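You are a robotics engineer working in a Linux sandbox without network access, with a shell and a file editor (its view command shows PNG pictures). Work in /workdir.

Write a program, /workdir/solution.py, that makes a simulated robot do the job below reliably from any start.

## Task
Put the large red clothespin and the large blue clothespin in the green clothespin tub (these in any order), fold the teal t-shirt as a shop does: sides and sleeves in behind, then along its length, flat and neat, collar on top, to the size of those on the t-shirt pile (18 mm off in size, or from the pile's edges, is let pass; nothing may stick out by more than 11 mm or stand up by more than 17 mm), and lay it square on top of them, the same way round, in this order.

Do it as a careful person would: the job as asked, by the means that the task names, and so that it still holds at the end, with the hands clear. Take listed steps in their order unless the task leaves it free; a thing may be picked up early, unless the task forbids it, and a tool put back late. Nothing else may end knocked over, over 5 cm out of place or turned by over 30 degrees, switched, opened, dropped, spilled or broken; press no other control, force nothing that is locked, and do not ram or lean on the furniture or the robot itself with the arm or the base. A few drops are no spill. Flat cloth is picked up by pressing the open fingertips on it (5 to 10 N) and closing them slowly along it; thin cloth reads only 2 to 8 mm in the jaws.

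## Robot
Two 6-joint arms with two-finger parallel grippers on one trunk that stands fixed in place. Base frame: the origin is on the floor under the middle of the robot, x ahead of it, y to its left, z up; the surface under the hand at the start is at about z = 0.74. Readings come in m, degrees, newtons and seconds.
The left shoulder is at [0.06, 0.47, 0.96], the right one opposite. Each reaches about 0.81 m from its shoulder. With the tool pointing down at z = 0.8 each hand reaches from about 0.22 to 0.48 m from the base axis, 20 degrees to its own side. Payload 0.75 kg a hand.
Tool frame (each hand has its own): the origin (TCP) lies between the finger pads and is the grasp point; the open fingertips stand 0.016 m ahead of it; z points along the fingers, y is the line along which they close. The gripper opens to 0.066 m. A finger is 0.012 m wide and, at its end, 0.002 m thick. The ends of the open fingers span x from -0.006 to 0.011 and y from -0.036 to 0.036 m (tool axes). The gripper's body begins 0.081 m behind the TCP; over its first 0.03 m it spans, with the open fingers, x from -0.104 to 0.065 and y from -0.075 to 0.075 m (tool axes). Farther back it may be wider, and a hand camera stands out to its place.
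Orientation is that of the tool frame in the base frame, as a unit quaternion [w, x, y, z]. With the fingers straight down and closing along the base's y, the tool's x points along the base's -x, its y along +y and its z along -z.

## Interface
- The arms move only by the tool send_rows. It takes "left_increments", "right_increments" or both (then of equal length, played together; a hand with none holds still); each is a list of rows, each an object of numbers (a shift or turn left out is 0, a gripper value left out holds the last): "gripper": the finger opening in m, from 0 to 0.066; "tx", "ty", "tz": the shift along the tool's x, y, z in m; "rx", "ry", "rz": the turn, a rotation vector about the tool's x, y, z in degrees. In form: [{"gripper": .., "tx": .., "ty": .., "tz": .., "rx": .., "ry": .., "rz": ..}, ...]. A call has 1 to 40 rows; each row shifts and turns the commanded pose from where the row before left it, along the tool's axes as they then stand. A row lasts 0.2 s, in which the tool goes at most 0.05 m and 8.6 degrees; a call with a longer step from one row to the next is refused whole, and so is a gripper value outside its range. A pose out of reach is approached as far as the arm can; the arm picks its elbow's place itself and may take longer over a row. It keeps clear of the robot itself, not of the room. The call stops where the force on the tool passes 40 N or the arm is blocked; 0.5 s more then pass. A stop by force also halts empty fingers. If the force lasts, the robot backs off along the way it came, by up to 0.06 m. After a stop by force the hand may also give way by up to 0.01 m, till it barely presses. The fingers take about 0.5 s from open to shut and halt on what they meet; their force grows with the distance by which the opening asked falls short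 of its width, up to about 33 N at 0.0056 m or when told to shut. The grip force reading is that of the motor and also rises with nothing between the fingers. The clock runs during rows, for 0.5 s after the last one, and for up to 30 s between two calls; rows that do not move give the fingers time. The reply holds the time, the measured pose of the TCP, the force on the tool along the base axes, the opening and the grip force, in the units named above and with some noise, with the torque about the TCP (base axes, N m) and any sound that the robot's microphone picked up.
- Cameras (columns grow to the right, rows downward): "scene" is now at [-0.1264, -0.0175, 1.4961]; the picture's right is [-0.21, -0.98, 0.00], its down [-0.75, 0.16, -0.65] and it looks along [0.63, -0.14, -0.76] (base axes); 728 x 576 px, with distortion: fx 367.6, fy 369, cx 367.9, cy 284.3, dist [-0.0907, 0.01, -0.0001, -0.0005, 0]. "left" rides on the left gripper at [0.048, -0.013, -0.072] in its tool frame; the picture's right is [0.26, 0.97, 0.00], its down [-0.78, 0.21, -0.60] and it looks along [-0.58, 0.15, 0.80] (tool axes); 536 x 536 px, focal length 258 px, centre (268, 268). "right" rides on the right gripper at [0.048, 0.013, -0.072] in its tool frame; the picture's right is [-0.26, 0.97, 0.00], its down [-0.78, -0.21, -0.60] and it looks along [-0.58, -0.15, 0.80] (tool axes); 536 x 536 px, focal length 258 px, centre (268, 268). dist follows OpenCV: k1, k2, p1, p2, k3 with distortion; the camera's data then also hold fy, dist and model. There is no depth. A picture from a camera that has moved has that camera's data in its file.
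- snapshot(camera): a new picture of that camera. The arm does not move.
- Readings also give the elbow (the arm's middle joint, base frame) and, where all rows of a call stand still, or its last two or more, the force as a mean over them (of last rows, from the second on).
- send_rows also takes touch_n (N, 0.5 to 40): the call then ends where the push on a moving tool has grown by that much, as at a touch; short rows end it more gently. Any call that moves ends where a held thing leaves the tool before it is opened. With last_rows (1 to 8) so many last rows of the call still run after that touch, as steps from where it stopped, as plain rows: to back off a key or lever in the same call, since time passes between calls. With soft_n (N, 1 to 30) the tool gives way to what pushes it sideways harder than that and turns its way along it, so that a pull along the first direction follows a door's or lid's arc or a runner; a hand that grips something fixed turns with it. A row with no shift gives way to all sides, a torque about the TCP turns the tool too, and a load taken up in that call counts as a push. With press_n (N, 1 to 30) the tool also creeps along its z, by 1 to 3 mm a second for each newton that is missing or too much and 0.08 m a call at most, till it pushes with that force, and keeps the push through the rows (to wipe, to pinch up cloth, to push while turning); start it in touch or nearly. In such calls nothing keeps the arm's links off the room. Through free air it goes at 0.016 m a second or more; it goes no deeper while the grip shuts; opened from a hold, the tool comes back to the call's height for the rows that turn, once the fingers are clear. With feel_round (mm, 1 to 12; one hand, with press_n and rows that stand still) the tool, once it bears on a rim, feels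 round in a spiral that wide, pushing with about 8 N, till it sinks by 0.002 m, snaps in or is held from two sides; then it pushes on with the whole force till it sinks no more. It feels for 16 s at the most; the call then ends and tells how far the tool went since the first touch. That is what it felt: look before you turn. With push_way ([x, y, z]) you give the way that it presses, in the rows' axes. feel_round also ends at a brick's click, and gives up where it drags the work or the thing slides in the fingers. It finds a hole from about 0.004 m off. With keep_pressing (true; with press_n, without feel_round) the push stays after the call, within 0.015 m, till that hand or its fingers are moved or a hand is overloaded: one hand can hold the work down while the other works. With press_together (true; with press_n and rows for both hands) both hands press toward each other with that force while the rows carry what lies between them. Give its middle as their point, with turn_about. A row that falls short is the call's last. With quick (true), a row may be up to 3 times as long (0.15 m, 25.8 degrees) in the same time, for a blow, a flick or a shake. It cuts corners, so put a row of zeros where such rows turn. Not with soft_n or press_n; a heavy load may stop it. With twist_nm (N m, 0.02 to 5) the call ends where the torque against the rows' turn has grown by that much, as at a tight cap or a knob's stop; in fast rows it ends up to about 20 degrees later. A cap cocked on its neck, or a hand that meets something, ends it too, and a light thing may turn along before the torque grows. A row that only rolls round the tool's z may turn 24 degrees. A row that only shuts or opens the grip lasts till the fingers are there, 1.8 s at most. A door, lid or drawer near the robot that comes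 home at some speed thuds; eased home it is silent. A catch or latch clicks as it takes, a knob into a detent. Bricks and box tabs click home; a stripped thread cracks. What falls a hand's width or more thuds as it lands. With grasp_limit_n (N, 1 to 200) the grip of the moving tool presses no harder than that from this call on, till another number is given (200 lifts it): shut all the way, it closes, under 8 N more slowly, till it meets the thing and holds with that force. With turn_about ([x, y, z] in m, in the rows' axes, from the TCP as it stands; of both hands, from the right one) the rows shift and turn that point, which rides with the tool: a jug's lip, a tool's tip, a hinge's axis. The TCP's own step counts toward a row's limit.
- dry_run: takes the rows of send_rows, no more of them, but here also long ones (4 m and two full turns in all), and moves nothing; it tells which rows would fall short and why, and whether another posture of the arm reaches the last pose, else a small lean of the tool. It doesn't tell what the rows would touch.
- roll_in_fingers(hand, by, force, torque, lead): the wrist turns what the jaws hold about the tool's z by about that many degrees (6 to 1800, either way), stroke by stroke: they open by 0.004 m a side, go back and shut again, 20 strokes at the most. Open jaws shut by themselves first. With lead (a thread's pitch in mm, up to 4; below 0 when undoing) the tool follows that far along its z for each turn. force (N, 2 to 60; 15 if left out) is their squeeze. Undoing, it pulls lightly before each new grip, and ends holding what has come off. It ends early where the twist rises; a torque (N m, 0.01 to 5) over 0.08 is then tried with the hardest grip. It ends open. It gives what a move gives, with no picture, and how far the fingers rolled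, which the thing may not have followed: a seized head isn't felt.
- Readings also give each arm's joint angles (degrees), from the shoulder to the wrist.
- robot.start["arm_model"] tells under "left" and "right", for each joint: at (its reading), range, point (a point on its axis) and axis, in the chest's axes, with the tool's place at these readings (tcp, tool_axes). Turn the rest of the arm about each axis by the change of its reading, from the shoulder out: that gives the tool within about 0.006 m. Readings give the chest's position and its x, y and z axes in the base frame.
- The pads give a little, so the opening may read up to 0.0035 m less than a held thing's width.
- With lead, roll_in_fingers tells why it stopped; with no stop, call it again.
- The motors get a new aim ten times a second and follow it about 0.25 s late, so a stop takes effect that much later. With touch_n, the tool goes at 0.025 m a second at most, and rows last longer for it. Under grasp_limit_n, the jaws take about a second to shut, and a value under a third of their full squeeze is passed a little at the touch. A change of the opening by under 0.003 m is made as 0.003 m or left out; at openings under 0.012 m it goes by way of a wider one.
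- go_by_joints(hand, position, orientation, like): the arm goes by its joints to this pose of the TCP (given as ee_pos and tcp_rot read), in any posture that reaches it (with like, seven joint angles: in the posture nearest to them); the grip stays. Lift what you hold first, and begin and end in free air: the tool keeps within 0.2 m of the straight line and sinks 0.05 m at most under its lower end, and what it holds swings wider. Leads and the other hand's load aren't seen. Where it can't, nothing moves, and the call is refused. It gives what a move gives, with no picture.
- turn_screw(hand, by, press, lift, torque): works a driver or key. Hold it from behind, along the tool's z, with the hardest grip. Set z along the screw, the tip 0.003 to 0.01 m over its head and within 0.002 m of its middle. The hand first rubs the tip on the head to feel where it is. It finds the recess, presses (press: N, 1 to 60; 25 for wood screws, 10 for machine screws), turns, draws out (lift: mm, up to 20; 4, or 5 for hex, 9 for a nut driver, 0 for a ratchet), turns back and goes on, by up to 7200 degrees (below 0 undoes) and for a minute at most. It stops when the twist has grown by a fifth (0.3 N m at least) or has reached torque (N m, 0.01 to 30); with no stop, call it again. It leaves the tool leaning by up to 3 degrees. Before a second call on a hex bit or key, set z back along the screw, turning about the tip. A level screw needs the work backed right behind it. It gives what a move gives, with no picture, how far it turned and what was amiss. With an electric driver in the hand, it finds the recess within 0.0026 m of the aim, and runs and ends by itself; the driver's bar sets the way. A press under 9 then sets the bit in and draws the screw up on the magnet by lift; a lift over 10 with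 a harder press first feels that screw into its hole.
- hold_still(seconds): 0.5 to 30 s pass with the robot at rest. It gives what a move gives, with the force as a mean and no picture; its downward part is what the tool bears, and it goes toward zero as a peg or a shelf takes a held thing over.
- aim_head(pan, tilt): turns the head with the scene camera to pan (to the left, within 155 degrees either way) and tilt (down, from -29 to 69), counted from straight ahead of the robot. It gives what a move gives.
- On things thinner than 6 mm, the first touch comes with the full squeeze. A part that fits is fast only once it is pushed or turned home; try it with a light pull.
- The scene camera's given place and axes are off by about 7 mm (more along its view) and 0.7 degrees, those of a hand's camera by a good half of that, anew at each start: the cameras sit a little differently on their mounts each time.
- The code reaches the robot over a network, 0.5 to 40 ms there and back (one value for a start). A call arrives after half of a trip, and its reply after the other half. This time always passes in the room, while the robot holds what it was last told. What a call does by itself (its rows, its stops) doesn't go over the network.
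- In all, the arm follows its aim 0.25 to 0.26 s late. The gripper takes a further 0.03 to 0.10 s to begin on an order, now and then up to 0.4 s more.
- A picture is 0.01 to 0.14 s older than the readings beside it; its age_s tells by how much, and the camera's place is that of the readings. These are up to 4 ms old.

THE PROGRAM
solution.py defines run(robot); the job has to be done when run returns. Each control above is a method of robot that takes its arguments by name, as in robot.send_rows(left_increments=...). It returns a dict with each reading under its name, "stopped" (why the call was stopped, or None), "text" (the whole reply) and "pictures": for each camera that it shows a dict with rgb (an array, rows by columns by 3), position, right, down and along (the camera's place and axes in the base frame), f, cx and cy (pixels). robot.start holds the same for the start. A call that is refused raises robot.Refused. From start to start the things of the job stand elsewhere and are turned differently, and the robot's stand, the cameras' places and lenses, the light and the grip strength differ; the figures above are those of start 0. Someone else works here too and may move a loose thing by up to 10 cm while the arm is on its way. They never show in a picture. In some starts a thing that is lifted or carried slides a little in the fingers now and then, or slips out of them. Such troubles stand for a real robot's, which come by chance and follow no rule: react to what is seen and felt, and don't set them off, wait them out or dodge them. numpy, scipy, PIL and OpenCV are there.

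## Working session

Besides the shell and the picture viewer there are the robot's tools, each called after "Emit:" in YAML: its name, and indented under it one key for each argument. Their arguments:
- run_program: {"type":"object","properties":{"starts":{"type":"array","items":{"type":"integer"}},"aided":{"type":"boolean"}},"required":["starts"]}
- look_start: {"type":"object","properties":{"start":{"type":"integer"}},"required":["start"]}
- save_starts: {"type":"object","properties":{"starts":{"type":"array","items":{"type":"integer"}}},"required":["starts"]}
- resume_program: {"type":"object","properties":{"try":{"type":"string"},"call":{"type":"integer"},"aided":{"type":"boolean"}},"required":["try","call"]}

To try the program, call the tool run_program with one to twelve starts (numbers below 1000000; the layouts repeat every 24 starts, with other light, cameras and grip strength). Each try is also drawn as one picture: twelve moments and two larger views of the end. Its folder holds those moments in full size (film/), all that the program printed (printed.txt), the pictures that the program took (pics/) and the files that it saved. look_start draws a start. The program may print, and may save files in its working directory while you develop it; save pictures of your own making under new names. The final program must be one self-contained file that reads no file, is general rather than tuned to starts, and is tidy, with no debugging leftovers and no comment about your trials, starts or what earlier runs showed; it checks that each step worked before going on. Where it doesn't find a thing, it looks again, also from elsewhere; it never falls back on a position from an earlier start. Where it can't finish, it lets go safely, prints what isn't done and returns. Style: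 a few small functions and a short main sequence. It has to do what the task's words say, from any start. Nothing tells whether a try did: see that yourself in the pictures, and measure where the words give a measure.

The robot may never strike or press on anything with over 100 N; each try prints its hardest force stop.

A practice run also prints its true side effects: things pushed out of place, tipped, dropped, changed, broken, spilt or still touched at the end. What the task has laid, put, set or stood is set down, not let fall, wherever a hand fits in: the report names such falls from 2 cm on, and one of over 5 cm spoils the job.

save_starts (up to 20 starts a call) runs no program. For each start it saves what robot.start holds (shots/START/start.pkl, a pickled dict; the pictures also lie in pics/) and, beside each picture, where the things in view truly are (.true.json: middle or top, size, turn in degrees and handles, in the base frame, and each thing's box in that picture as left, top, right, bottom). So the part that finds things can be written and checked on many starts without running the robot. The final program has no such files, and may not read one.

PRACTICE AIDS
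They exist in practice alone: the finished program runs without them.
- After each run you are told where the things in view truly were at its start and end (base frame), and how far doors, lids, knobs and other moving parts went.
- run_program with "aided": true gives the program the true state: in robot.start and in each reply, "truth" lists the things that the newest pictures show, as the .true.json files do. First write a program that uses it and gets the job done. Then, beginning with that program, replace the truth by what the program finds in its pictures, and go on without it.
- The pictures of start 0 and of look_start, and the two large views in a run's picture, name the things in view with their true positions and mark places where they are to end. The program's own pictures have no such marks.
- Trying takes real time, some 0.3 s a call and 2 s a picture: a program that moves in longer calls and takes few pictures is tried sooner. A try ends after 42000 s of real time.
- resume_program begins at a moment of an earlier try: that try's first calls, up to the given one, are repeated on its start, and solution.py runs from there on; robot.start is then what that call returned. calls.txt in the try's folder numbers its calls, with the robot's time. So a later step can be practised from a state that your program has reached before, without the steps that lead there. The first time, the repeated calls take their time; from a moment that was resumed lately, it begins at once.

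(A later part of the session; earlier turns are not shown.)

```bash
cd /workdir; cat dev/lib4.py
```

```text
import time, json, re
import numpy as np, cv2
from scipy.spatial.transform import Rotation as Rot

TABLE = 0.74
HANDS = ('left', 'right')
SIDE = {'left': 1, 'right': -1}
OTHER = {'left': 'right', 'right': 'left'}
SHOULDER = {h: np.array([0.06, 0.47 * s, 0.96]) for h, s in SIDE.items()}
DOWN = Rot.from_matrix(np.diag([-1.0, 1.0, -1.0]))
UP = np.array([0.0, 0.0, 1.0])
COLOURS = {'red': (-15, 12, 0.3), 'orange': (14, 27, 0.42), 'green': (110, 155, 0.33), 'teal': (162, 203, 0.22), 'blue': (212, 240, 0.33)}
LAYOUT = {(0.553, 0.215): 0, (0.531, 0.215): 1, (0.615, 0.159): 2, (0.46, 0.087): 3, (0.554, 0.218): 4, (0.544, 0.256): 5, (0.586, 0.096): 6, (0.534, 0.153): 7, (0.541, 0.194): 8, (0.449, 0.037): 9, (0.465, 0.265): 10, (0.522, 0.044): 11, (0.604, 0.17): 12, (0.545, 0.276): 13, (0.592, 0.271): 14, (0.564, 0.336): 15, (0.532, 0.129): 16, (0.576, 0.312): 17, (0.461, 0.0): 18, (0.631, 0.127): 19, (0.571, 0.119): 20, (0.639, 0.137): 21, (0.577, 0.123): 22, (0.463, 0.253): 23}

def print(*a):
    with open('log.txt', 'a') as f: f.write(' '.join(str(np.round(x, 3)) if isinstance(x, (np.ndarray, float)) else str(x) for x in a) + '\n')

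def unit(deg):
    return np.array([np.cos(np.radians(deg)), np.sin(np.radians(deg)), 0.0])

def heading(v):
    return np.degrees(np.arctan2(v[1], v[0]))

def near_angle(a, ref, period=180.0):
    return ref + (a - ref + period / 2) % period - period / 2

def at(p, z):
    return np.array([p[0], p[1], z], float)

def radial(h, p):
    return heading(np.array(p[:2]) - SHOULDER[h][:2])

def rot(pose):
    return Rot.from_rotvec([pose[5], -pose[4], 0], degrees=True) * Rot.from_euler('z', pose[3], degrees=True) * DOWN

def pose_at(p, yaw, tilt=0.0, toward=None):
    return np.array([*p, yaw, *(tilt * unit(yaw if toward is None else toward))[:2]], float)

def strain(h, pose):
    w = pose[:3] - rot(pose).apply(UP * 0.2) - SHOULDER[h]
    far = np.linalg.norm(w)
    upper_arm = np.arcsin(w[2] / far) + np.arccos(min((far ** 2 + 0.0035) / (0.6116 * far), 1))
    return max(far - 0.588, (np.radians(11) - upper_arm) * 0.05)

def moved(h, pose, by=(0, 0, 0), toward=None):
    pose = shifted(pose, by)
    way = np.array([0, 0, 0, 0, *unit(radial(h, pose) if toward is None else toward)[:2]])
    while strain(h, pose) > max(0, strain(h, pose + way)):
        pose = pose + way
    return pose

def reach(h, p, yaw=None, least=0.0, toward=None):
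    toward = radial(h, p) if toward is None else toward
    return moved(h, pose_at(p, radial(h, p) if yaw is None else yaw, least, toward), toward=toward)

def shifted(pose, by):
    return pose + np.array([*by, 0, 0, 0])

def landed(pose, opening=0.0, z=TABLE):
    tips = rot(pose).apply([[x, y * opening / 2, 0.016] for x in (-0.006, 0.011) for y in (-1, 1)])
    return shifted(pose, UP * (z - tips[:, 2].min() - pose[2]))

class Arms:
    def __init__(s, robot):
        s.robot = robot; s.last = robot.start; s.t0 = time.time(); s.n = 0; s.truth = None; s.fix = np.zeros(3)
        s.cmd = {h: np.zeros(6) for h in HANDS}
        s.cmd = {h: s.pose(h) for h in HANDS}
        s.grip = {h: 0.066 for h in HANDS}
        s.white = {c: white_of(p['rgb']) for c, p in robot.start['pictures'].items()}
        s.mount = {'scene': np.zeros(3), **{h: mount_error(robot.start['pictures'][h], s.pose(h), s.width(h)) for h in HANDS}}
        print('mount', s.mount)
    def call(s, name, **kw):
        r = getattr(s.robot, name)(**kw); s.n += 1
        if 'left_ee_pos' in r: s.last = r
        for t in r.get('truth', []):
            if 'teal' in t['name']: s.truth = t
        if r.get('truth'): s.things = r['truth']
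        return r
    def pose(s, h):
        R = Rot.from_quat(np.roll(s.last[h + '_tcp_rot'], -1)); z = R.apply(UP)
        pose = pose_at(s.last[h + '_ee_pos'], 0, np.degrees(np.arccos(np.clip(-z[2], -1, 1))), heading(z))
        pose[3] = near_angle(-np.degrees((rot(pose).inv() * R).as_rotvec()[2]), s.cmd[h][3], 360)
        return pose
    def width(s, h):
        return s.last[h + '_grip_width']
    def play(s, *legs, **kw):
        hands = [h for h in HANDS if any(h in g or h + '_grip' in g for g in legs)] or HANDS
        rows, after = {h: [] for h in hands}, []
        for i, g in enumerate(legs):
            goal = {h: np.array([*g.get(h, []), *s.cmd[h][len(g.get(h, [])):]], float) for h in hands}
            n = g.get('rows', 1)
            for h in hands:
                turn = 4 * max((rot(a).inv() * rot(b)).magnitude() for a, b in zip(*(np.linspace(s.cmd[h], goal[h], 5)[k:k + 4] for k in (0, 1))))
                n = max(n, int(np.ceil(max(np.linalg.norm((goal[h] - s.cmd[h])[:3]) / g.get('step', 0.045), np.degrees(turn) / 8))))
            for h in hands:
                way = np.linspace(s.cmd[h], goal[h], n + 1)
                grips = np.linspace(s.grip[h], g.get(h + '_grip', s.grip[h]), n + 1)
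                for a, b, grip in zip(way, way[1:], grips[1:]):
                    back = rot(a).inv()
                    row = dict(zip(('tx', 'ty', 'tz', 'rx', 'ry', 'rz'), map(float, [*back.apply((b - a)[:3]), *(back * rot(b)).as_rotvec(degrees=True)])))
                    rows[h].append({**row, 'gripper': float(grip)} if grip != grips[0] else row)
                s.cmd[h], s.grip[h] = goal[h], grips[-1]
            after += [(i + 1, dict(s.cmd))] * n
        for k in range(0, len(after), 40):
            r = s.call('send_rows', **{h + '_increments': rows[h][k:k + 40] for h in hands}, **kw)
            s.report(hands)
            short = re.search(r'out of reach.*?row (\d+)', r['text'])
            if r['stopped'] or short:
                rest, s.cmd = after[k + int(short[1]) - 1] if short else (len(legs), s.cmd)
                for h in hands: s.cmd[h], s.grip[h] = s.pose(h), s.grip[h] if s.grip[h] == 0 and s.width(h) < 0.012 else min(s.width(h), 0.066)
                return not r['stopped'] and rest < len(legs) and s.play(*legs[rest:], **kw)
        return True
    def report(s, hs):
        for h in hs:
            p = s.pose(h)
            print(f"#{s.n} t={s.last['t']} r={time.time()-s.t0:.0f} {h[0]} {np.round(p[:3],3)} {np.round(p[3:]).astype(int)} err={np.round((p-s.cmd[h])[:3]*1000).astype(int)} F={s.last[h+'_wrist_force']} w={s.width(h)}")
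        x = ' | '.join(l for l in s.last['text'].split('\n') if not l.startswith(('left_', 'right_', 'chest', 'head', 'stops so far', 'left joints', 'right joints', 't:')))
        if x: print('   !!', x[:150])
    def snap(s, cam='scene', tag=None):
        pic = s.call('snapshot', camera=cam)['pictures'][cam]
        pic = {**pic, 'white': s.white[cam], 'position': np.array(pic['position']) + (s.fix if cam == 'scene' else s.mount[cam] @ [pic['right'], pic['down'], pic['along']])}
        t = s.truth
        print(f"#{s.n} snap {cam} {tag}", *([f"own={t['own_corners']} neck={t['neck']} open={t['lies_open']} top={t['top_z']}", t.get('corners') if tag and tag.startswith(('end', 'pack')) else ''] if t and cam == 'scene' else []))
        if tag: np.savez_compressed(f'tag_{tag}.npz', white=s.white[cam], **{k: np.array(v) for k, v in pic.items() if k in ('rgb', 'position', 'right', 'down', 'along', 'f', 'fy', 'cx', 'cy', 'dist')})
        return pic

def white_of(rgb):
    least = rgb.min(2)
    return np.median(rgb[least >= np.percentile(least, 95)], axis=0).astype(np.float32)

def project(pic, points):
    d = np.asarray(points, float) - pic['position']
    depth = np.maximum(d @ pic['along'], 1e-3)
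    x, y = d @ pic['right'] / depth, d @ pic['down'] / depth
    k1, k2, p1, p2, k3 = pic.get('dist', np.zeros(5))
    r2 = np.minimum(x * x + y * y, 4.0)
    gain = 1 + r2 * (k1 + r2 * (k2 + r2 * k3))
    return np.stack([pic['cx'] + pic['f'] * (x * gain + 2 * p1 * x * y + p2 * (r2 + 2 * x * x)),
                     pic['cy'] + pic.get('fy', pic['f']) * (y * gain + 2 * p2 * x * y + p1 * (r2 + 2 * y * y))], -1)

RES = 0.002
GRID = np.stack(np.meshgrid(np.arange(0.1, 1.0, RES), np.arange(-1.0, 0.75, RES), indexing='ij'), -1)

def top_view(pic, z):
    uv = project(pic, np.dstack([GRID, np.full(GRID.shape[:2], z)])).astype(np.float32)
    return cv2.remap(pic['rgb'].astype(np.float32) / pic['white'], uv[..., 0], uv[..., 1], cv2.INTER_LINEAR)

def colour_mask(view, colour):
    low, high, least = COLOURS[colour]
    hue, sat, val = cv2.split(cv2.cvtColor(cv2.GaussianBlur(view, (0, 0), 0.8), cv2.COLOR_RGB2HSV))
    return (((hue - low) % 360 < high - low) & (sat > least) & (val > 0.08)).astype(np.uint8)

def largest(mask):
    n, labels, stats, _ = cv2.connectedComponentsWithStats(mask)
    return (labels == 1 + np.argmax(stats[1:, 4])).astype(np.uint8) if n > 1 else mask

def outline(mask):
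    c = max(cv2.findContours(mask, cv2.RETR_EXTERNAL, cv2.CHAIN_APPROX_NONE)[0], key=len)[:, 0]
    return np.c_[GRID[c[:, 1], c[:, 0]], np.zeros(len(c))]

def cloth(pic, z=TABLE + 0.004):
    return outline(largest(colour_mask(top_view(pic, z), 'teal')))

def table_front(pic):
    view = top_view(pic, TABLE)
    white = (view.min(2) > 0.6) & (view.min(2) > 0.8 * view.max(2))
    return GRID[np.argmax(white[:, abs(GRID[0, :, 1] + 0.1) < 0.4].mean(1) > 0.3), 0, 0]

def tip(C, way, depth=0.01):
    d = C @ way
    return C[d > d.max() - depth].mean(0)

def strip_frame(C, ang=0.0, lo=0.04, hi=0.19):
    for _ in range(4):
        U, V = C @ unit(ang), C @ unit(ang + 90)
        u0 = np.percentile(U, 6)
        band = (U > u0 + lo) & (U < u0 + hi)
        mid = (V[band].max() + V[band].min()) / 2
        sides = [band & (s * (V - mid) > 0) for s in (1, -1)]
        turn = np.degrees(np.mean([np.polyfit(U[k], V[k], 1)[0] for k in sides]))
        ang += turn
    a, b = (np.median(V[k]) for k in sides)
    return unit(ang) * u0 + unit(ang + 90) * (a + b) / 2, ang, (a - b) / 2, U.max() - u0

def pile_of(pic):
    C = outline(largest(colour_mask(top_view(pic, TABLE + 0.04), 'orange') * (GRID[..., 1] < 0.05) * (GRID[..., 0] < 0.85)).astype(np.uint8))
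    c, size, ang = cv2.minAreaRect(C[:, :2].astype(np.float32))
    yaw = near_angle(ang, 0, 90)
    return at(c, 0), yaw, np.ptp(C @ unit(yaw)), np.ptp(C @ unit(yaw + 90))

def park(A, hands=HANDS):
    A.play({h: moved(h, A.cmd[h], UP * 0.07) for h in hands}, {h: pose_at([0.33, 0.50 * SIDE[h], 1.0], 0) for h in hands})

def mount_error(pic, pose, opening):
    rgb = cv2.GaussianBlur(pic['rgb'].astype(np.float32), (0, 0), 1.0) / white_of(pic['rgb'])
    dark = cv2.morphologyEx(((rgb.max(2) < 0.36) & (np.ptp(rgb, axis=2) < 0.06)).astype(np.uint8), cv2.MORPH_OPEN, np.ones((3, 3)))
    labels = cv2.connectedComponents(dark)[1]
    v, u = np.nonzero(np.isin(labels, labels[400][labels[400] > 0]))
    terms, shifts = [], []
    for side in (-1, 1):
        end = pose[:3] + rot(pose).apply([0.0066, side * (opening / 2 + 0.0011), 0.016])
        q = project(pic, end)
        score = np.where(np.hypot(u - q[0], v - q[1]) < 35, -v - side * 0.6 * u, -1e4)
        apex = score > score.max() - 1.5
        terms += [[-pic['f'], 0, q[0] - pic['cx']], [0, -pic['f'], q[1] - pic['cy']]]
        shifts += list((np.array([u[apex].mean(), v[apex].mean()]) - q) * ((end - pic['position']) @ pic['along']))
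    error, misfit = np.linalg.lstsq(terms, shifts, rcond=None)[:2]
    return error if misfit[0] < 0.16 else np.zeros(3)

def patch(pic, centre, half, colour):
    steps = np.arange(-half, half + 1) * 0.001
    uv = project(pic, centre + np.stack(np.meshgrid(steps, steps, [0], indexing='ij'), -1)[:, :, 0]).astype(np.float32)
    view = cv2.remap(pic['rgb'].astype(np.float32) / pic['white'], uv[..., 0], uv[..., 1], cv2.INTER_LINEAR)
    on = colour_mask(view, colour).astype(np.float32)
    return on - (1 - on) * (view.max(2) > 0.3)

def offset(scene, near, point, colour):
    wide, close = patch(scene, point, 65, colour), patch(near, point, 40, colour)
    steps = np.arange(-40, 41)
    weight = np.exp(-(steps[:, None] ** 2 + steps ** 2) / 1250).astype(np.float32)
    score = cv2.matchTemplate(cv2.GaussianBlur(wide, (0, 0), 2), close * weight, cv2.TM_CCORR) / ((abs(close) * weight).sum() + 1)
    steps = steps[15:-15]
    i, j = np.unravel_index((score - 1e-4 * (steps[:, None] ** 2 + steps ** 2)).argmax(), score.shape)
    print('offset', -steps[i], -steps[j], float(score[i, j]))
    return -np.array([steps[i], steps[j], 0]) * 0.001 * (score[i, j] > 0.7)

def tips_at(pose, p):
    return shifted(pose, at(p, 0) - at(pose[:3] + rot(pose).apply([0.002, 0, 0.016]), 0))

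def pinch(A, poses, opening=0.04, press=0.010, z=TABLE, over=0.07, tag=None, scene=None, thick=0.005, ends=None):
    shut = {h: landed(tips_at(p, p), 0, z) for h, p in poses.items()}
    shut = {h: tips_at(moved(h, p, -UP * 0.005), poses[h]) for h, p in shut.items()}
    low = {h: landed(p, opening, z) for h, p in shut.items()}
    sweep = {h: tips_at(ends[h], ends[h]) - shut[h] if ends else np.zeros(6) for h in low}
    A.play({**{h: moved(h, p, UP * over) for h, p in low.items()}, **{h + '_grip': opening for h in low}}, {h: moved(h, p, UP * (0.015 + thick)) for h, p in low.items()})
    A.off = {h: np.zeros(3) if scene is None else offset(scene, A.snap(h, tag and tag + 'pre' + h[0]), at(poses[h], z + thick), 'teal') for h in low}
    aim = {h: shifted(p, at((A.cmd[h] - A.pose(h))[:3] * 0.6 + A.off[h], 0)) for h, p in low.items()}
    down = lambda w, depth: {**{h: landed(p + sweep[h] * (1 - w / opening), w, z - depth) for h, p in aim.items()}, **{h + '_grip': w for h in aim}}
    A.play(down(opening, -0.008 - thick), {**down(opening, press - 0.003), 'step': 0.015}, *[{**down(w, press + 0.003), 'rows': 3} for w in ([opening / 2 + 0.007, 0.014] if ends else [0.014])], down(0.0, press))
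    if tag: [A.snap(h, tag + h[0]) for h in low]
    print('pinched', tag, [A.width(h) for h in low])
    return all(0.0008 < A.width(h) < 0.025 for h in low)

def both(x, half, z, least=0, y=0.0, yaw=None):
    return {h: reach(h, [x, y + s * half, z], yaw, least) for h, s in SIDE.items()}

def toward(p, q, d):
    v = at(q, 0) - at(p, 0)
    return np.array(p, float) + v / np.linalg.norm(v) * d

def clear_table(A, T):
    tub, tyaw = np.array(T['peg tub']['top']), T['peg tub']['yaw']
    h = 'left'
    up = lambda d: moved(h, A.cmd[h], UP * d)
    for k, name in enumerate(['large red clothespin', 'large blue clothespin']):
        p = at(T[name]['centre'], 0.757)
        P = reach(h, p, near_angle(T[name]['yaw'], radial(h, p)))
        A.play(dict(left=moved(h, P, UP * 0.1), left_grip=0.05), dict(left=moved(h, P, UP * 0.03)), dict(left=P, step=0.015), dict(left_grip=0.0))
        yaw = near_angle(tyaw, radial(h, tub))
        Q = reach(h, at(tub + unit(yaw + 90) * (0.016 if k else -0.016), 0.763), yaw)
        A.play(dict(left=up(0.08)), dict(left=moved(h, Q, UP * 0.08)), dict(left=Q, step=0.02), dict(left_grip=0.028), dict(left=moved(h, Q, UP * 0.08)))
    Q = reach(h, at(tub + unit(yaw + 90) * 0.048, 0.777), yaw)
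    A.play(dict(left=moved(h, Q, UP * 0.07), left_grip=0.035), dict(left=Q, step=0.02), dict(left_grip=0.0))
    Q2 = moved(h, Q, at([0.66, 0.43] - tub[:2], 0))
    A.play(dict(left=up(0.013)), dict(left=moved(h, Q2, UP * 0.013), step=0.03), dict(left=Q2), dict(left_grip=0.035), dict(left=moved(h, Q2, UP * 0.08)))

def let_go(A, opening=0.03):
    A.play({**{h + '_grip': opening for h in HANDS}, **{h: shifted(A.cmd[h], UP * 0.003) for h in HANDS}, 'rows': 2})
    park(A)

def open_by_sleeves(A, bite=0.04):
    A.snap(tag='heap')
    a, b, s = 'left', 'right', -1
    p = toward(at(A.truth['own_corners'][2], 0.76), A.truth['centre'], 0.010)
    pinch(A, {a: reach(a, p, least=10)}, bite)
    A.play({a: reach(a, [0.45, -0.05 * s, 1.0], least=30), b: pose_at([0.42, 0.30 * s, 0.96], -75 * s, 30)}, {a: reach(a, [0.42, -0.03 * s, 1.38], least=70), b: pose_at([0.45, 0.15 * s, 0.90], -90 * s, 80), b + '_grip': 0.066}, dict(rows=3))
    for k in range(3):
        A.snap(tag='hang'); A.snap(b, 'hangb')
        p = np.array(A.truth['own_corners'][3]) + [0, 0.012 * k, 0.008 * k]
        A.play({b: p + [0, 0.05 * s, -0.02]}, {b: p + [0, -0.008 * s, -0.02]}, {b: p + [0, -0.008 * s, 0.02], 'step': 0.02}, {b: p + [0, -0.008 * s, 0.023], b + '_grip': 0.0}, dict(rows=2))
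        if A.width(b) > 0.0008: break
        A.play({b: pose_at([0.45, 0.15 * s, 0.90], -90 * s, 80), b + '_grip': 0.066})
    d = np.linalg.norm((A.pose('left') - A.pose('right'))[:3]); print('d', d)
    v = np.array([0, 0.7 * s, -0.7]) * (d / 2 - 0.03); m = np.array([0.48, 0, 1.19])
    A.play({b: pose_at(m + v, -70 * s, 55), a: reach(a, m - v, least=60)}, both(0.68, d / 2, 1.17), dict(rows=1))
    A.snap(tag='stretch')
    A.play(both(0.58, d / 2, 1.03, 20), both(0.44, d / 2, 0.87), both(0.29, d / 2, 0.785))
    let_go(A, 0.04)
    return A.snap(tag='lay1')

def open_by_hem(A, bite=0.04, y=0.0, end=0.665):
    for k in range(2):
        hem = sorted(A.truth['own_corners'][:2], key=lambda p: -p[1])
        c = np.mean([np.mean(hem, 0), A.truth['neck']], 0)
        pts = {h: toward(at(p, 0.76), c, 0.012) for h, p in zip(HANDS, hem)}
        if pinch(A, {h: reach(h, p) for h, p in pts.items()}, bite): break
        let_go(A); A.snap()
    half = np.linalg.norm(pts['left'] - pts['right']) / 2
    print('half', half)
    A.play(both(0.47, half, 1.0, 20, y), both(0.32, half, 1.27, 35, y), both(0.20, half, 1.27, 35, y), dict(rows=2))
    A.play(both(0.28, half, 1.16, 25, y), both(end - 0.17, half, 0.91, 20, y), both(end - 0.04, half, 0.79, 20, y), both(end, half, 0.765, 20, y))
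    let_go(A)
    return A.snap(tag='flat')

W, L = 0.215, 0.244
GIVE = np.stack(np.meshgrid(np.arange(-30, 73, 3), np.arange(-39, 55, 3), np.arange(-20, 21, 5)), -1).reshape(-1, 3)

def square(h, p, yaw):
    way = near_angle(yaw, radial(h, p))
    return reach(h, p, yaw, toward=way if abs(way - radial(h, p)) < 50 else None)

def pair(mid, span, ang, z, yaws, least=0):
    return {h: reach(h, at(at(mid, 0) + unit(ang) * s * span / 2, z), yaws[h], least) for h, s in SIDE.items()}

def edge_line(C, ang, side, lo=0.04, hi=0.19):
    for _ in range(3):
        U, V = C @ unit(ang), C @ unit(ang + 90)
        u0 = np.percentile(U, 6)
        band = (U > u0 + lo) & (U < u0 + hi)
        k = band & (side * (V - (V[band].max() + V[band].min()) / 2) > 0)
        ang += np.degrees(np.polyfit(U[k], V[k], 1)[0])
    return unit(ang) * u0 + unit(ang + 90) * np.median((C @ unit(ang + 90))[k]), ang

def collar(C, o, u, v):
    V = (C - o) @ v; mid = V[(C @ u) > (C @ u).max() - 0.03]; mid = (mid.max() + mid.min()) / 2
    a, b = (tip(C[(s * (V - mid) > 0.02) & (s * (V - mid) < 0.09)], u, 0.003) for s in (1, -1))
    print('collar', a, b, float(np.linalg.norm(a - b)), float((a + b - 2 * o) @ v / 2))
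    return (a + b) / 2

def push_pile(A, c, yaw, goal, gyaw, tilt):
    turn = np.radians(gyaw - yaw); mean = (yaw + gyaw) / 2
    step = (goal - c) / np.sinc(turn / 2 / np.pi)
    du, dv = step @ unit(mean), step @ unit(mean + 90); s = np.sign(dv)
    if abs(dv) < 0.01: return
    e = np.clip((0.008 * turn - s * W / 2 * du) / dv, -0.06, 0.06); print('push', du, dv, turn, e)
    legs = []
    for t, back in [(0, 0.035)] + [(t, 0.004) for t in np.linspace(0, 1, 8)]:
        a = yaw + t * (gyaw - yaw); m = (yaw + a) / 2
        p = c + (unit(m) * du + unit(m + 90) * dv) * t * np.sinc(t * turn / 2 / np.pi) + unit(a) * e - unit(a + 90) * s * (W / 2 + back + 0.008)
        pose = moved('right', pose_at(at(p, 0.76), a + 90 * s, tilt, a + 90 * s), toward=a)
        opening = min(0.066, 0.007 / (1e-6 + abs(rot(pose).apply([0, 1, 0])[2])))
        legs.append(dict(right=landed(tips_at(pose, p), opening, TABLE + 0.002), right_grip=opening, step=0.02))
    out = shifted(legs[-1]['right'], -unit(gyaw + 90) * s * 0.025)
    A.play(dict(right=moved('right', legs[0]['right'], UP * 0.12), right_grip=legs[0]['right_grip']), *legs, dict(right=out), dict(right=moved('right', out, UP * 0.12)))

def see_pile(A, tag):
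    A.play(dict(right=reach('right', [0.60, -0.60, 1.12], 0)))
    pic = A.snap(tag=tag); c, yaw, a, b = pile_of(pic); print('pile', c, yaw, a, b)
    return c, yaw, pic

def ends(C, o, u, v, across):
    d = abs((C - o) @ v - across); k = d < d.min() + 0.006
    return ((C[k] - o) @ u).min(), ((C[k] - o) @ u).max()

def turn_across(A, pic, near, y0):
    C = cloth(pic); o, ang, half, length = strip_frame(C, 180); print('frame', o, ang, half, length)
    u, v = unit(ang), -unit(ang + 90)
    lo, hi = ends(C, o, u, v, 0.15)
    pts = {'left': o + v * (half - 0.016) + u * (lo + 0.016), 'right': o + v * 0.145 + u * min(hi - 0.012, o[0] - near - 0.005)}
    while np.linalg.norm((pts['left'] - SHOULDER['left'])[:2]) > 0.68: pts['left'] += u * 0.003
    P = {h: reach(h, at(p, 0.76)) for h, p in pts.items()}
    for k in range(2):
        if pinch(A, P, 0.04, scene=pic): break
    span = np.linalg.norm(pts['left'] - pts['right']); a0 = ang - 180
    yaws = lambda a: {h: P[h][3] + (a - a0) * 0.5 for h in HANDS}
    m = (pts['left'] + pts['right']) / 2; y0 -= span / 2
    A.play(pair(m, span, a0 + 10, 0.90, yaws(a0 + 10)), pair([0.48, 0.06], span, 50, 1.15, yaws(50), 20), pair([0.68, y0], span, 92, 1.20, yaws(90), 20), dict(rows=2),
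           *[{**pair([near + x, y0], span, 92, z, yaws(90)), 'step': 0.04} for x, z in ((0.36, 1.10), (0.18, 0.91), (0.04, 0.79), (0, 0.768))])
    let_go(A)
    return A.snap(tag='R')

def pose_of(tips, R, yaw):
    z = R.apply(UP)
    pose = pose_at(tips - R.apply([0.002, 0, 0.016]), 0, np.degrees(np.arccos(np.clip(-z[2], -1, 1))), heading(z))
    pose[3] = near_angle(-np.degrees((rot(pose).inv() * R).as_rotvec()[2]), yaw, 360)
    return pose

def tips(pose):
    return pose[:3] + rot(pose).apply([0.002, 0, 0.016])

def wrist(h, p, R):
    w = p - R.apply(UP * 0.216) - SHOULDER[h]; far = np.linalg.norm(w, axis=1)
    rise = np.arcsin(w[:, 2] / far); way = np.arctan2(w[:, 1], w[:, 0])
    slope = rise - np.arccos(np.minimum((far ** 2 - 0.0035) / (0.6 * far), 1))
    forearm = Rot.from_euler('ZY', np.c_[way, -np.pi / 2 - slope]) * DOWN
    return (far, np.degrees(way), *(forearm.inv() * R).as_euler('ZYZ', degrees=True).T)

def hover(A, pic, poses, pts, opening, tag, thick=0.008):
    A.play({**{h: moved(h, p, UP * 0.08) for h, p in poses.items()}, **{h + '_grip': opening for h in poses}}, {h: shifted(p, UP * 0.028) for h, p in poses.items()})
    for h in poses: A.off[h] = offset(pic, A.snap(h, tag + 'pre' + h[0]), at(pts[h], TABLE + thick), 'teal')
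    return {h: at((A.cmd[h] - A.pose(h))[:3] * 0.6 + A.off[h], 0) for h in poses}

def holding(h, p, ang, yaw, out=0, pitch=0, cost=(1, 1, 2)):
    tries = GIVE[np.argsort(np.linalg.norm(GIVE * cost, axis=1))] + [out, pitch, ang]
    for some in np.split(tries, [30, 600]):
        R = Rot.from_euler('xyz', some * [-SIDE[h], -1, 1], degrees=True) * Rot.from_euler('z', yaw, degrees=True) * DOWN
        far, arm, q4, q5, q6 = wrist(h, p, R)
        for i in np.flatnonzero((far < 0.588) & (R.apply(UP)[:, 2] < -0.1) & (abs(q4) < 105) & ((q5 * np.cos(np.radians(q4)) > 12) | (q5 > 42)) & (abs(near_angle(-q6, ang + yaw - arm, 360)) < 166)):
            pose = pose_of(p, R[i], ang + yaw)
            if strain(h, pose) <= 0: return pose
    return reach(h, p, ang + yaw)
```

```bash
cd /workdir; cat dev/e.py; cat dev/view.py; cat dev/crop.py
```

```text
STARTS = [0, 1, 3, 4, 5, 6, 7, 10, 15, 16, 17, 23]
TOP = 0.781

def take_fold_line(A, pic, tag, vh):
    for k in range(3):
        C = cloth(pic); o, ang = edge_line(C, -90, 1, 0.04, 0.19); u, v = unit(ang), unit(ang + 90)
        o = o - v * 0.1725; neck = collar(C, o, u, v); vs = np.clip((neck - o) @ v, -0.015, 0.015) + W / 2 - 0.004
        pts = {'left': o + v * vh + u * (ends(C, o, u, v, vh)[0] + 0.014), 'right': o + v * vs + u * (ends(C, o, u, v, vs)[1] - 0.017)}
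        yaws = {h: ang + 90 - 90 * s for h, s in SIDE.items()}
        ok = pinch(A, {h: square(h, at(p, 0.76), yaws[h]) for h, p in pts.items()}, 0.042 + 0.006 * k, scene=pic, tag=f'{tag}{k}')
        if ok and A.width('left') > 0.0033 or k == 2: break
        let_go(A, 0.05); pic = A.snap()
    pts = {h: p + A.off[h] for h, p in pts.items()}
    return (pts['left'] + pts['right']) / 2, np.linalg.norm(pts['left'] - pts['right']) + 0.014, ang

def widths(pic, y0, at_u=(0.015, 0.06, 0.15, 0.24, 0.33, 0.39, 0.42)):
    C = cloth(pic, TABLE + 0.008); U = y0 + 0.012 - C[:, 1]
    us = np.arange(0.10, 0.35, 0.02); line = np.polyfit(us, [C[abs(U - u) < 0.004, 0].max() for u in us], 1)
    out = np.array([np.polyval(line, u) - C[abs(U - u) < abs(U - u).min() + 0.004, 0].min() for u in at_u])
    print('widths', out, 'far', line)
    return out

def z_fold(A, pic, far, y0, vh, want):
    m, span, ang = take_fold_line(A, pic, 'Z', vh); yaws = {'left': -90, 'right': 90}
    home = {'left': [far - (W / 2 - vh), y0], 'right': [far, y0 - span]}
    e = {'left': -0.172 + 1.2 * (0.208 - want[0]) + (0.1 - vh) * 0.5, 'right': -0.180}
    leg = lambda k, x, z, step=0.03: {**{h: reach(h, at(home[h], 0.756 + z) + [k * e[h] + x, 0, 0], yaws[h]) for h in HANDS}, 'step': step}
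    A.play({**pair([m[0] - 0.04, m[1]], span, ang + 180, 0.90, yaws), 'step': 0.035})
    for i in range(3):
        A.play(leg(0, -0.05, 0.2, 0.04), leg(0.5, 0.05, 0.39, 0.04), leg(1, 0.17, 0.41), dict(rows=2),
               leg(1, 0.13, 0.385, 0.025), leg(1, 0.08, 0.355, 0.025), leg(1, 0, 0.275), leg(1, -0.085, 0.195), leg(1, -0.07, 0.165),
               leg(0.2, -0.085, 0.10), leg(0, -0.06, 0.05, 0.02), leg(0, 0, 0.012, 0.02))
        w = widths(A.snap(tag=f'Z{i}'), y0); off = {'left': (w[0] + w[1]) / 2 - want[0], 'right': (w[4] + w[5] + w[6]) / 3 - want[1]}
        print('Z lay', e, off)
        if max(map(abs, off.values())) < 0.008 or i == 2: break
        for h in HANDS: e[h] += float(np.clip(off[h] / 0.65, -0.03, 0.03))
    let_go(A, 0.022)
    pic = A.snap(tag='strip'); widths(pic, y0)
    return pic

def shoulder_grips(A, pic, mode, inset, deep):
    C = cloth(pic, TABLE + 0.008); o, ang, half, length = strip_frame(C, -90, 0.08, 0.38); print('strip', o, ang, half, length)
    u, v = unit(ang), unit(ang + 90)
    edge = dict(zip(HANDS[::-1], ends(C, o, v, u, length - 0.07)))
    corner = np.mean([ends(C, o, u, v, edge[h] - s * 0.012)[1] - 0.008 for h, s in SIDE.items()]); print('corner', corner, edge)
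    corner = np.clip(corner, length - 0.05, length - 0.03)
    pins = {h: o + u * (corner - deep) + v * (edge[h] - s * inset) for h, s in SIDE.items()}
    opening = 0.046 if mode == 'ridge' else 0.066; held = {}
    def pose(h, w, z):
        p = at(pins[h] + (v * SIDE[h] if mode == 'side' else u) * (opening if mode == 'ridge' else w) / 2, z)
        return landed(holding(h, p, ang, 0, 2, 0, (20, 1, 20)) if mode == 'side' else holding(h, p, ang, -90 * SIDE[h], 18 * (h == 'right'), -4 * (mode == 'top'), (1, 4, 20)), w, z)
    for hands in (['right'], ['left']) if mode == 'side' else (['left'], ['right']):
        fix = hover(A, pic, {h: pose(h, opening, TABLE) for h in hands}, {h: pins[h] + u * deep + v * SIDE[h] * inset for h in hands}, opening, 'S')
        at_ = lambda w, z, **k: {**{h: shifted(pose(h, w, z), fix[h]) for h in hands}, **{h + '_grip': w for h in hands}, **k}
        A.play(at_(opening, TABLE + 0.015), at_(opening, TABLE - 0.006, step=0.012))
        z = {h: float(A.pose(h)[2] - A.cmd[h][2]) for h in hands}; print('contact', z)
        for h in hands: fix[h] = fix[h] + UP * np.clip(z[h] - 0.010, -0.004, 0.006)
        z = TABLE - (0.011 if mode == 'ridge' else 0.006)
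        A.play(*[at_(opening * k, z, rows=2) for k in (0.75, 0.45)], at_(0.014, z, rows=2), at_(0.0, z))
        for h in hands: A.snap(h, 'S' + h[0]); held[h] = tips(A.cmd[h])
        if len(held) == 1: A.play({h: holding(h, at(held[h], TABLE + 0.010), ang, -90 * SIDE[h] * (mode != 'side'), 25, 0, (2, 1, 4)) for h in hands})
    print('pinched S', [A.width(h) for h in HANDS])
    return held, ang, corner - deep + 0.004 * (mode == 'ridge'), length

def extents(pic, o, yaw, z, at_s, at_v):
    C = cloth(pic, z); w, v = unit(yaw), unit(yaw + 90)
    across = np.array([ends(C, o, v, w, s) for s in at_s]); along = np.array([ends(C, o, w, v, a) for a in at_v])
    print('extents v', np.round(across.T * 1000).astype(int).tolist(), 's', np.round(along.T * 1000).astype(int).tolist())
    return across, along

def tighten(A, leg, most):
    gap = lambda: np.linalg.norm(tips(A.pose('left')) - tips(A.pose('right')))
    while A.span < most:
        A.span += 0.012; A.play(leg()); print('tighten', A.span, gap())
        if A.span - gap() > 0.02: break
    A.span = min(gap() + 0.003, A.span)

def s_fold(A, held, ang, hang, length, c, yaw, mode, stretch, lays):
    m = (held['left'] + held['right']) / 2; A.span = (held['left'] - held['right']) @ unit(ang + 90) + stretch
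    w, v = unit(yaw), unit(yaw + 90); o = c - w * L / 2; sideways = mode == 'side'
    def carry(p, z, to, out, pitch, step=0.03):
        return {**{h: holding(h, at(p, z) + unit(to + 90) * s * A.span / 2, to, 0 if sideways else -90 * s, out, pitch) for h, s in SIDE.items()}, 'step': step}
    hem, side, end = 0.23, 0.0, 0.252 - (length - hang); print('hang', hang, 'end', end, 'span', A.span)
    up, down = ((62, 45), (52, 25)) if sideways else ((25, 30), (20, 10 if mode == 'top' else 35))
    leg = lambda s, h, lean, step=0.028: carry(o + w * s + v * side, TOP + h, yaw, *lean, step)
    A.play(carry(m - unit(ang) * 0.02, 0.82, ang, 22, 10), carry(m - unit(ang) * 0.08, TABLE + hang + 0.02, ang, 25, 30, 0.04))
    A.snap(tag='up')
    A.play(carry([0.45, 0.04], TOP + hang + 0.04, -40, *up, 0.035))
    for i in range(lays):
        A.play(leg(hem + 0.025, hang + 0.035, up), dict(rows=1))
        if sideways and i == 0: tighten(A, lambda: leg(hem + 0.025, hang + 0.035, up), 0.175)
        A.snap(tag=f'hang{i}')
        A.play(leg(hem + 0.01, hang + 0.005, up, 0.02), leg(hem - 0.045, hang - 0.04, up, 0.02), leg(-0.035, hang - hem - 0.005, up), leg(-0.025, hang - hem - 0.03, up))
        mid, _ = extents(A.snap(tag=f'mid{i}'), o, yaw, TOP + 0.008, (0.16, 0.20), (-0.06, 0, 0.06))
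        A.play(leg(0.06, 0.135, up, 0.022), leg(end - 0.045, 0.095, down, 0.02), leg(end - 0.012, 0.065, down, 0.02), leg(end - (0.004 if mode == 'top' else 0.022), 0.028, down, 0.015), leg(end, 0.018, (down[0], down[1] * 0.5), 0.012))
        across, along = extents(A.snap(tag=f'laid{i}'), o, yaw, TOP + 0.015, (0.03, 0.07, 0.11), (-0.06, 0, 0.06))
        if i == lays - 1: break
        side -= float(np.clip(across.mean(), -0.025, 0.025)); hem -= float(np.clip(1.6 * (along[:, 0].mean() + 0.003), -0.04, 0.04)); print('correct', side, hem)
        A.play(leg(0.10, 0.15, up), leg(0.13, hang - 0.06, up, 0.035))
    if sideways:
        A.play({**{h: shifted(A.cmd[h], UP * 0.003) for h in HANDS}, 'left_grip': 0.02, 'right_grip': 0.02, 'rows': 2},
               {**{h: shifted(A.cmd[h], UP * 0.008 + v * s * ((W - A.span) / 2 + 0.015)) for h, s in SIDE.items()}, 'step': 0.012})
    else:
        out = lambda s, h: {**leg(end + s, h, (down[0], down[1] * 0.5), 0.012), 'left_grip': 0.028, 'right_grip': 0.028}
        A.play({**out(0.012, 0.024), 'rows': 2}, out(0.065, 0.04))
    park(A)
    return o

# mode, inset, deep, stretch, vh, (hem width, shoulder width)
N, M, B = (0.072, (0.165, 0.208)), (0.082, (0.178, 0.208)), (0.092, (0.19, 0.208))
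VARIANTS = [('side', 0.045, 0.02, 0, *M), ('ridge', 0.02, 0.04, 0.012, *M), ('side', 0.045, 0.02, 0, *N), ('top', 0.02, 0.038, 0.012, *N),
            ('side', 0.035, 0.015, 0, *B), ('ridge', 0.03, 0.048, 0.015, *N), ('side', 0.035, 0.015, 0, *M), ('top', 0.015, 0.03, 0.012, *M),
            ('side', 0.045, 0.032, 0, *M), ('ridge', 0.015, 0.032, 0.015, *B), ('side', 0.028, 0.02, 0, *N), ('top', 0.028, 0.045, 0.015, *M)]

def run(robot):
    A = Arms(robot); A.off = {}
    T = {t['name']: t for t in robot.start['truth']}
    k = STARTS.index(LAYOUT[tuple(T['peg tub']['top'][:2])])
    mode, inset, deep, stretch, vh, want = VARIANTS[k]; print('variant', VARIANTS[k])
    A.call('aim_head', pan=0, tilt=46)
    park(A)
    pic = A.snap(tag='start'); view = top_view(pic, 0.752); front = table_front(pic)
    seen = [GRID[largest(colour_mask(view, c) * (GRID[..., 1] < 0.42) * (GRID[..., 1] > -0.1)) > 0].mean(0) for c in ('red', 'blue')]
    A.fix = at(np.mean([T[f'large {c} clothespin']['centre'][:2] for c in ('red', 'blue')], 0) - np.mean(seen, 0), 0); print('fix', A.fix, 'front', front)
    near = max(0.285, front + A.fix[0] + 0.025)
    clear_table(A, T); park(A, ['left'])
    open_by_sleeves(A)
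    pic = open_by_hem(A)
    pic = turn_across(A, pic, near, 0.19)
    pic = z_fold(A, pic, near + 0.205, 0.46, vh, want)
    left = cloth(pic)[:, 1].min() - 0.015
    home = c, yaw, pic = see_pile(A, 'p0')
    for i in range(2):
        goal = np.array([near + 0.115, left - 0.134, 0])
        if abs(c[1] - goal[1]) < 0.02: break
        push_pile(A, c, yaw, goal, 15, 15)
        c, yaw, pic = see_pile(A, 'p1')
    print('things', [t for t in A.things if 'pile' in t['name'] or 'tee' in t['name']])
    grips, ang, hang, length = shoulder_grips(A, pic, mode, inset, deep)
    if min(A.width(h) for h in HANDS) < 0.001: return
    o = s_fold(A, grips, ang, hang, length, c, yaw, mode, stretch, 2)
    extents(A.snap(tag='end'), o, yaw, TOP + 0.015, (0.03, 0.08, 0.13, 0.18), (-0.09, -0.055, 0, 0.055, 0.09))
    A.play(dict(right=reach('right', at(c - unit(yaw) * 0.10, 0.95), yaw), right_grip=0.066)); A.snap('right', 'endr')
    push_pile(A, c, yaw, home[0], home[1], 22)
    see_pile(A, 'back')
"""view.py run starts tags [x0 x1 y0 y1 res z]: top views of tagged pictures, one row a start"""
import sys, glob, os; sys.path.insert(0,'/workdir/dev')
from cam import *
def tagged(d,t):
    f=f'{d}/tag_{t}.npz'
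    if not os.path.exists(f): return None
    return {k:(v if v.ndim else float(v)) for k,v in np.load(f).items()}
def panel(d,t,box):
    x0,x1,y0,y1,res,z=box; raw=t.startswith('@'); p=tagged(d,t.lstrip('@'))
    H,W=len(np.arange(x1,x0,-res)),len(np.arange(y1,y0,-res))
    if p is None: return np.zeros((H,W,3),np.uint8)
    if raw:
        im=p['rgb']
        if im.shape[1]>600: im=im[20:450,150:650]
        im=cv2.resize(im,(W,H),interpolation=cv2.INTER_AREA)
    else:
        im=ortho(p,z,x0,x1,y0,y1,res)
        for x in np.arange(-1,1.01,0.1):
            r=int(round((x1-x)/res)); c=int(round((y1-x)/res))
            if 0<=r<H: im[r,::6]=(255,0,255)
            if 0<=c<W: im[::6,c]=(255,0,255)
    im=im.copy(); cv2.putText(im,d.split('start')[-1]+' '+t,(3,13),0,0.45,(0,0,0),1,cv2.LINE_AA)
    return im[:,:,::-1]
if __name__=='__main__':
    run=sys.argv[1]; starts=sys.argv[2].split(','); tags=sys.argv[3].split(',')
    box=[0.2,0.8,-0.33,0.33,0.0025,0.745]; cols=int(os.environ.get('COLS',0))
    for k,v in enumerate(sys.argv[4:]): box[k]=float(v)
    if starts==['all']: starts=sorted([d.split('start')[-1] for d in glob.glob(f'/workdir/runs/{run}_start*')],key=int)
    ims=[panel(f'/workdir/runs/{run}_start{s}',t,box) for s in starts for t in tags]
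    cols=cols or len(tags)
    while len(ims)%cols: ims.append(np.zeros_like(ims[0]))
    cv2.imwrite('/tmp/m.png',np.vstack([np.hstack(ims[k:k+cols]) for k in range(0,len(ims),cols)]))
"""crop.py run starts tags u0 u1 v0 v1 scale"""
import sys,os; sys.path.insert(0,'/workdir/dev')
from view import *
run=sys.argv[1]; starts=sys.argv[2].split(','); tags=sys.argv[3].split(','); u0,u1,v0,v1=map(int,sys.argv[4:8]); k=float(sys.argv[8])
if starts==['all']: starts=sorted([d.split('start')[-1] for d in glob.glob(f'/workdir/runs/{run}_start*')],key=int)
ims=[]
for s in starts:
    for t in tags:
        p=tagged(f'/workdir/runs/{run}_start{s}',t)
        im=np.zeros((v1-v0,u1-u0,3),np.uint8) if p is None else np.clip(p['rgb'][v0:v1,u0:u1]/p['white']*225,0,255).astype(np.uint8)
        im=cv2.resize(im,None,fx=k,fy=k,interpolation=cv2.INTER_CUBIC if k>1 else cv2.INTER_AREA); cv2.putText(im,s+' '+t,(3,13),0,0.45,(255,0,0),1,cv2.LINE_AA); ims.append(im[:,:,::-1])
cols=int(os.environ.get('COLS',0)) or len(tags)
while len(ims)%cols: ims.append(np.zeros_like(ims[0]))
cv2.imwrite(os.environ.get('OUT','/tmp/m.png'),np.vstack([np.hstack(ims[k:k+cols]) for k in range(0,len(ims),cols)]))
```

```bash
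cd /workdir; COLS=6 python3 dev/crop.py 018 0,6,16,23 up,hang0,mid0,laid0,laid1,end 300 560 90 400 1.2; grep -v '^ *!!' runs/018_start0/log.txt | grep -v '^#[0-9]* t=' | tail -50
```

```text
Z lay {'left': -0.12699999999999997, 'right': -0.18} {'left': np.float64(0.01724313186813181), 'right': np.float64(-0.00734065934065925)}
#51 snap scene Z1 own=[[0.409, 0.456, 0.741], [0.354, 0.464, 0.741], [0.459, 0.118, 0.741], [0.358, 0.063, 0.755]] neck=[0.395, -0.008, 0.742] open=0.5 top=0.773 
widths [0.186 0.19  0.195 0.197 0.2   0.199 0.196] far [0.093 0.465]
Z lay {'left': -0.10047210481825873, 'right': -0.19129332206255267} {'left': np.float64(0.010337912087912016), 'right': np.float64(-0.009670329670329436)}
#54 snap scene Z2 own=[[0.408, 0.457, 0.742], [0.381, 0.46, 0.741], [0.464, 0.121, 0.741], [0.358, 0.064, 0.752]] neck=[0.394, -0.007, 0.742] open=0.48 top=0.771 
widths [0.172 0.176 0.183 0.192 0.199 0.199 0.196] far [0.099 0.465]
Z lay {'left': -0.08456762468300948, 'right': -0.20617075232459797} {'left': np.float64(-0.003741758241758153), 'right': np.float64(-0.009868131868131735)}
#57 snap scene strip own=[[0.407, 0.455, 0.742], [0.381, 0.46, 0.741], [0.465, 0.122, 0.741], [0.357, 0.065, 0.752]] neck=[0.392, -0.006, 0.742] open=0.51 top=0.762 
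widths [0.175 0.179 0.184 0.193 0.196 0.195 0.193] far [0.079 0.468]
#59 snap scene p0 own=[[0.407, 0.455, 0.742], [0.381, 0.46, 0.741], [0.465, 0.122, 0.741], [0.357, 0.065, 0.752]] neck=[0.392, -0.006, 0.742] open=0.51 top=0.762 
pile [ 0.487 -0.523  0.   ] 0.0 0.23 0.206
push -0.04 0.363 0.262 0.018
#63 snap scene p1 own=[[0.407, 0.455, 0.742], [0.381, 0.46, 0.741], [0.465, 0.122, 0.741], [0.357, 0.065, 0.752]] neck=[0.392, -0.006, 0.742] open=0.51 top=0.762 
pile [ 0.399 -0.181  0.   ] 20.225 0.227 0.208
things []
strip [0.379 0.466 0.   ] -87.153 0.095 0.484
corner 0.463 {'right': np.float64(-0.09126049241275706), 'left': np.float64(0.10689248387398989)}
#65 snap right Sprer
offset 0 -4 0.935
contact {'right': 0.010258063376511917}
#68 snap right Sr
#71 snap left Sprel
offset -11 -11 0.919
contact {'left': 0.010045627220808817}
#74 snap left Sl
pinched S [0.0048, 0.0034]
hang 0.434 end 0.202 span 0.096
#76 snap scene up own=[[0.442, 0.154, 0.751], [0.298, 0.091, 0.772], [0.386, 0.102, 1.034], [0.446, 0.065, 1.066]] neck=[0.387, 0.064, 1.182] open=0.1 top=1.227 
tighten 0.108 0.102
tighten 0.12 0.115
tighten 0.132 0.126
tighten 0.144 0.134
tighten 0.156 0.141
tighten 0.168 0.145
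#85 snap scene hang0 own=[[0.454, -0.085, 0.796], [0.546, -0.215, 0.808], [0.561, -0.161, 1.077], [0.539, -0.091, 1.12]] neck=[0.546, -0.13, 1.257] open=0.1 top=1.282 
#87 snap scene mid0 own=[[0.457, -0.05, 0.776], [0.511, -0.194, 0.792], [0.296, -0.251, 0.797], [0.278, -0.182, 0.854]] neck=[0.284, -0.228, 0.97] open=0.35 top=0.993 
extents v [[-111, -113], [-2, 34]] s [[-11, 64, 87], [229, 217, 96]]
#89 snap scene laid0 own=[[0.459, -0.048, 0.773], [0.516, -0.186, 0.793], [0.324, -0.237, 0.787], [0.372, -0.132, 0.786]] neck=[0.497, -0.144, 0.792] open=0.29 top=0.835 
extents v [[-118, -125, -111], [130, 131, 125]] s [[9, -5, -6], [255, 226, 225]]
correct -0.005 0.226
#92 snap scene hang1 own=[[0.509, -0.051, 0.811], [0.571, -0.2, 0.817], [0.555, -0.165, 1.079], [0.524, -0.053, 1.14]] neck=[0.548, -0.138, 1.26] open=0.08 top=1.288 
#94 snap scene mid1 own=[[0.474, -0.067, 0.783], [0.518, -0.269, 0.761], [0.294, -0.26, 0.793], [0.263, -0.149, 0.855]] neck=[0.285, -0.234, 0.973] open=0.37 top=0.995 
extents v [[-122, -85], [-13, 12]] s [[-28, 72, 87], [203, 213, 98]]
#96 snap scene laid1 own=[[0.473, -0.065, 0.785], [0.518, -0.269, 0.761], [0.326, -0.244, 0.787], [0.363, -0.127, 0.791]] neck=[0.499, -0.151, 0.792] open=0.32 top=0.817 
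extents v [[-124, -114, -110], [126, 127, 118]] s [[-7, -9, -4], [253, 224, 222]]
#99 snap scene end own=[[0.469, -0.058, 0.783], [0.519, -0.27, 0.762], [0.325, -0.244, 0.786], [0.362, -0.124, 0.791]] neck=[0.501, -0.152, 0.783] open=0.32 top=0.817 [[0.254, -0.116, 0.788], [0.324, -0.336, 0.784], [0.514, -0.307, 0.742], [0.467, -0.049, 0.79]]
extents v [[-124, -112, -110, -108], [127, 124, 118, 116]] s [[-7, -9, -11, -7, -1], [211, 240, 220, 231, 225]]
#101 snap right endr
push 0.027 -0.354 -0.353 -0.0
#105 snap scene back own=[[0.592, -0.401, 0.783], [0.57, -0.62, 0.762], [0.395, -0.529, 0.786], [0.469, -0.428, 0.79]] neck=[0.592, -0.5, 0.783] open=0.32 top=0.817 
```

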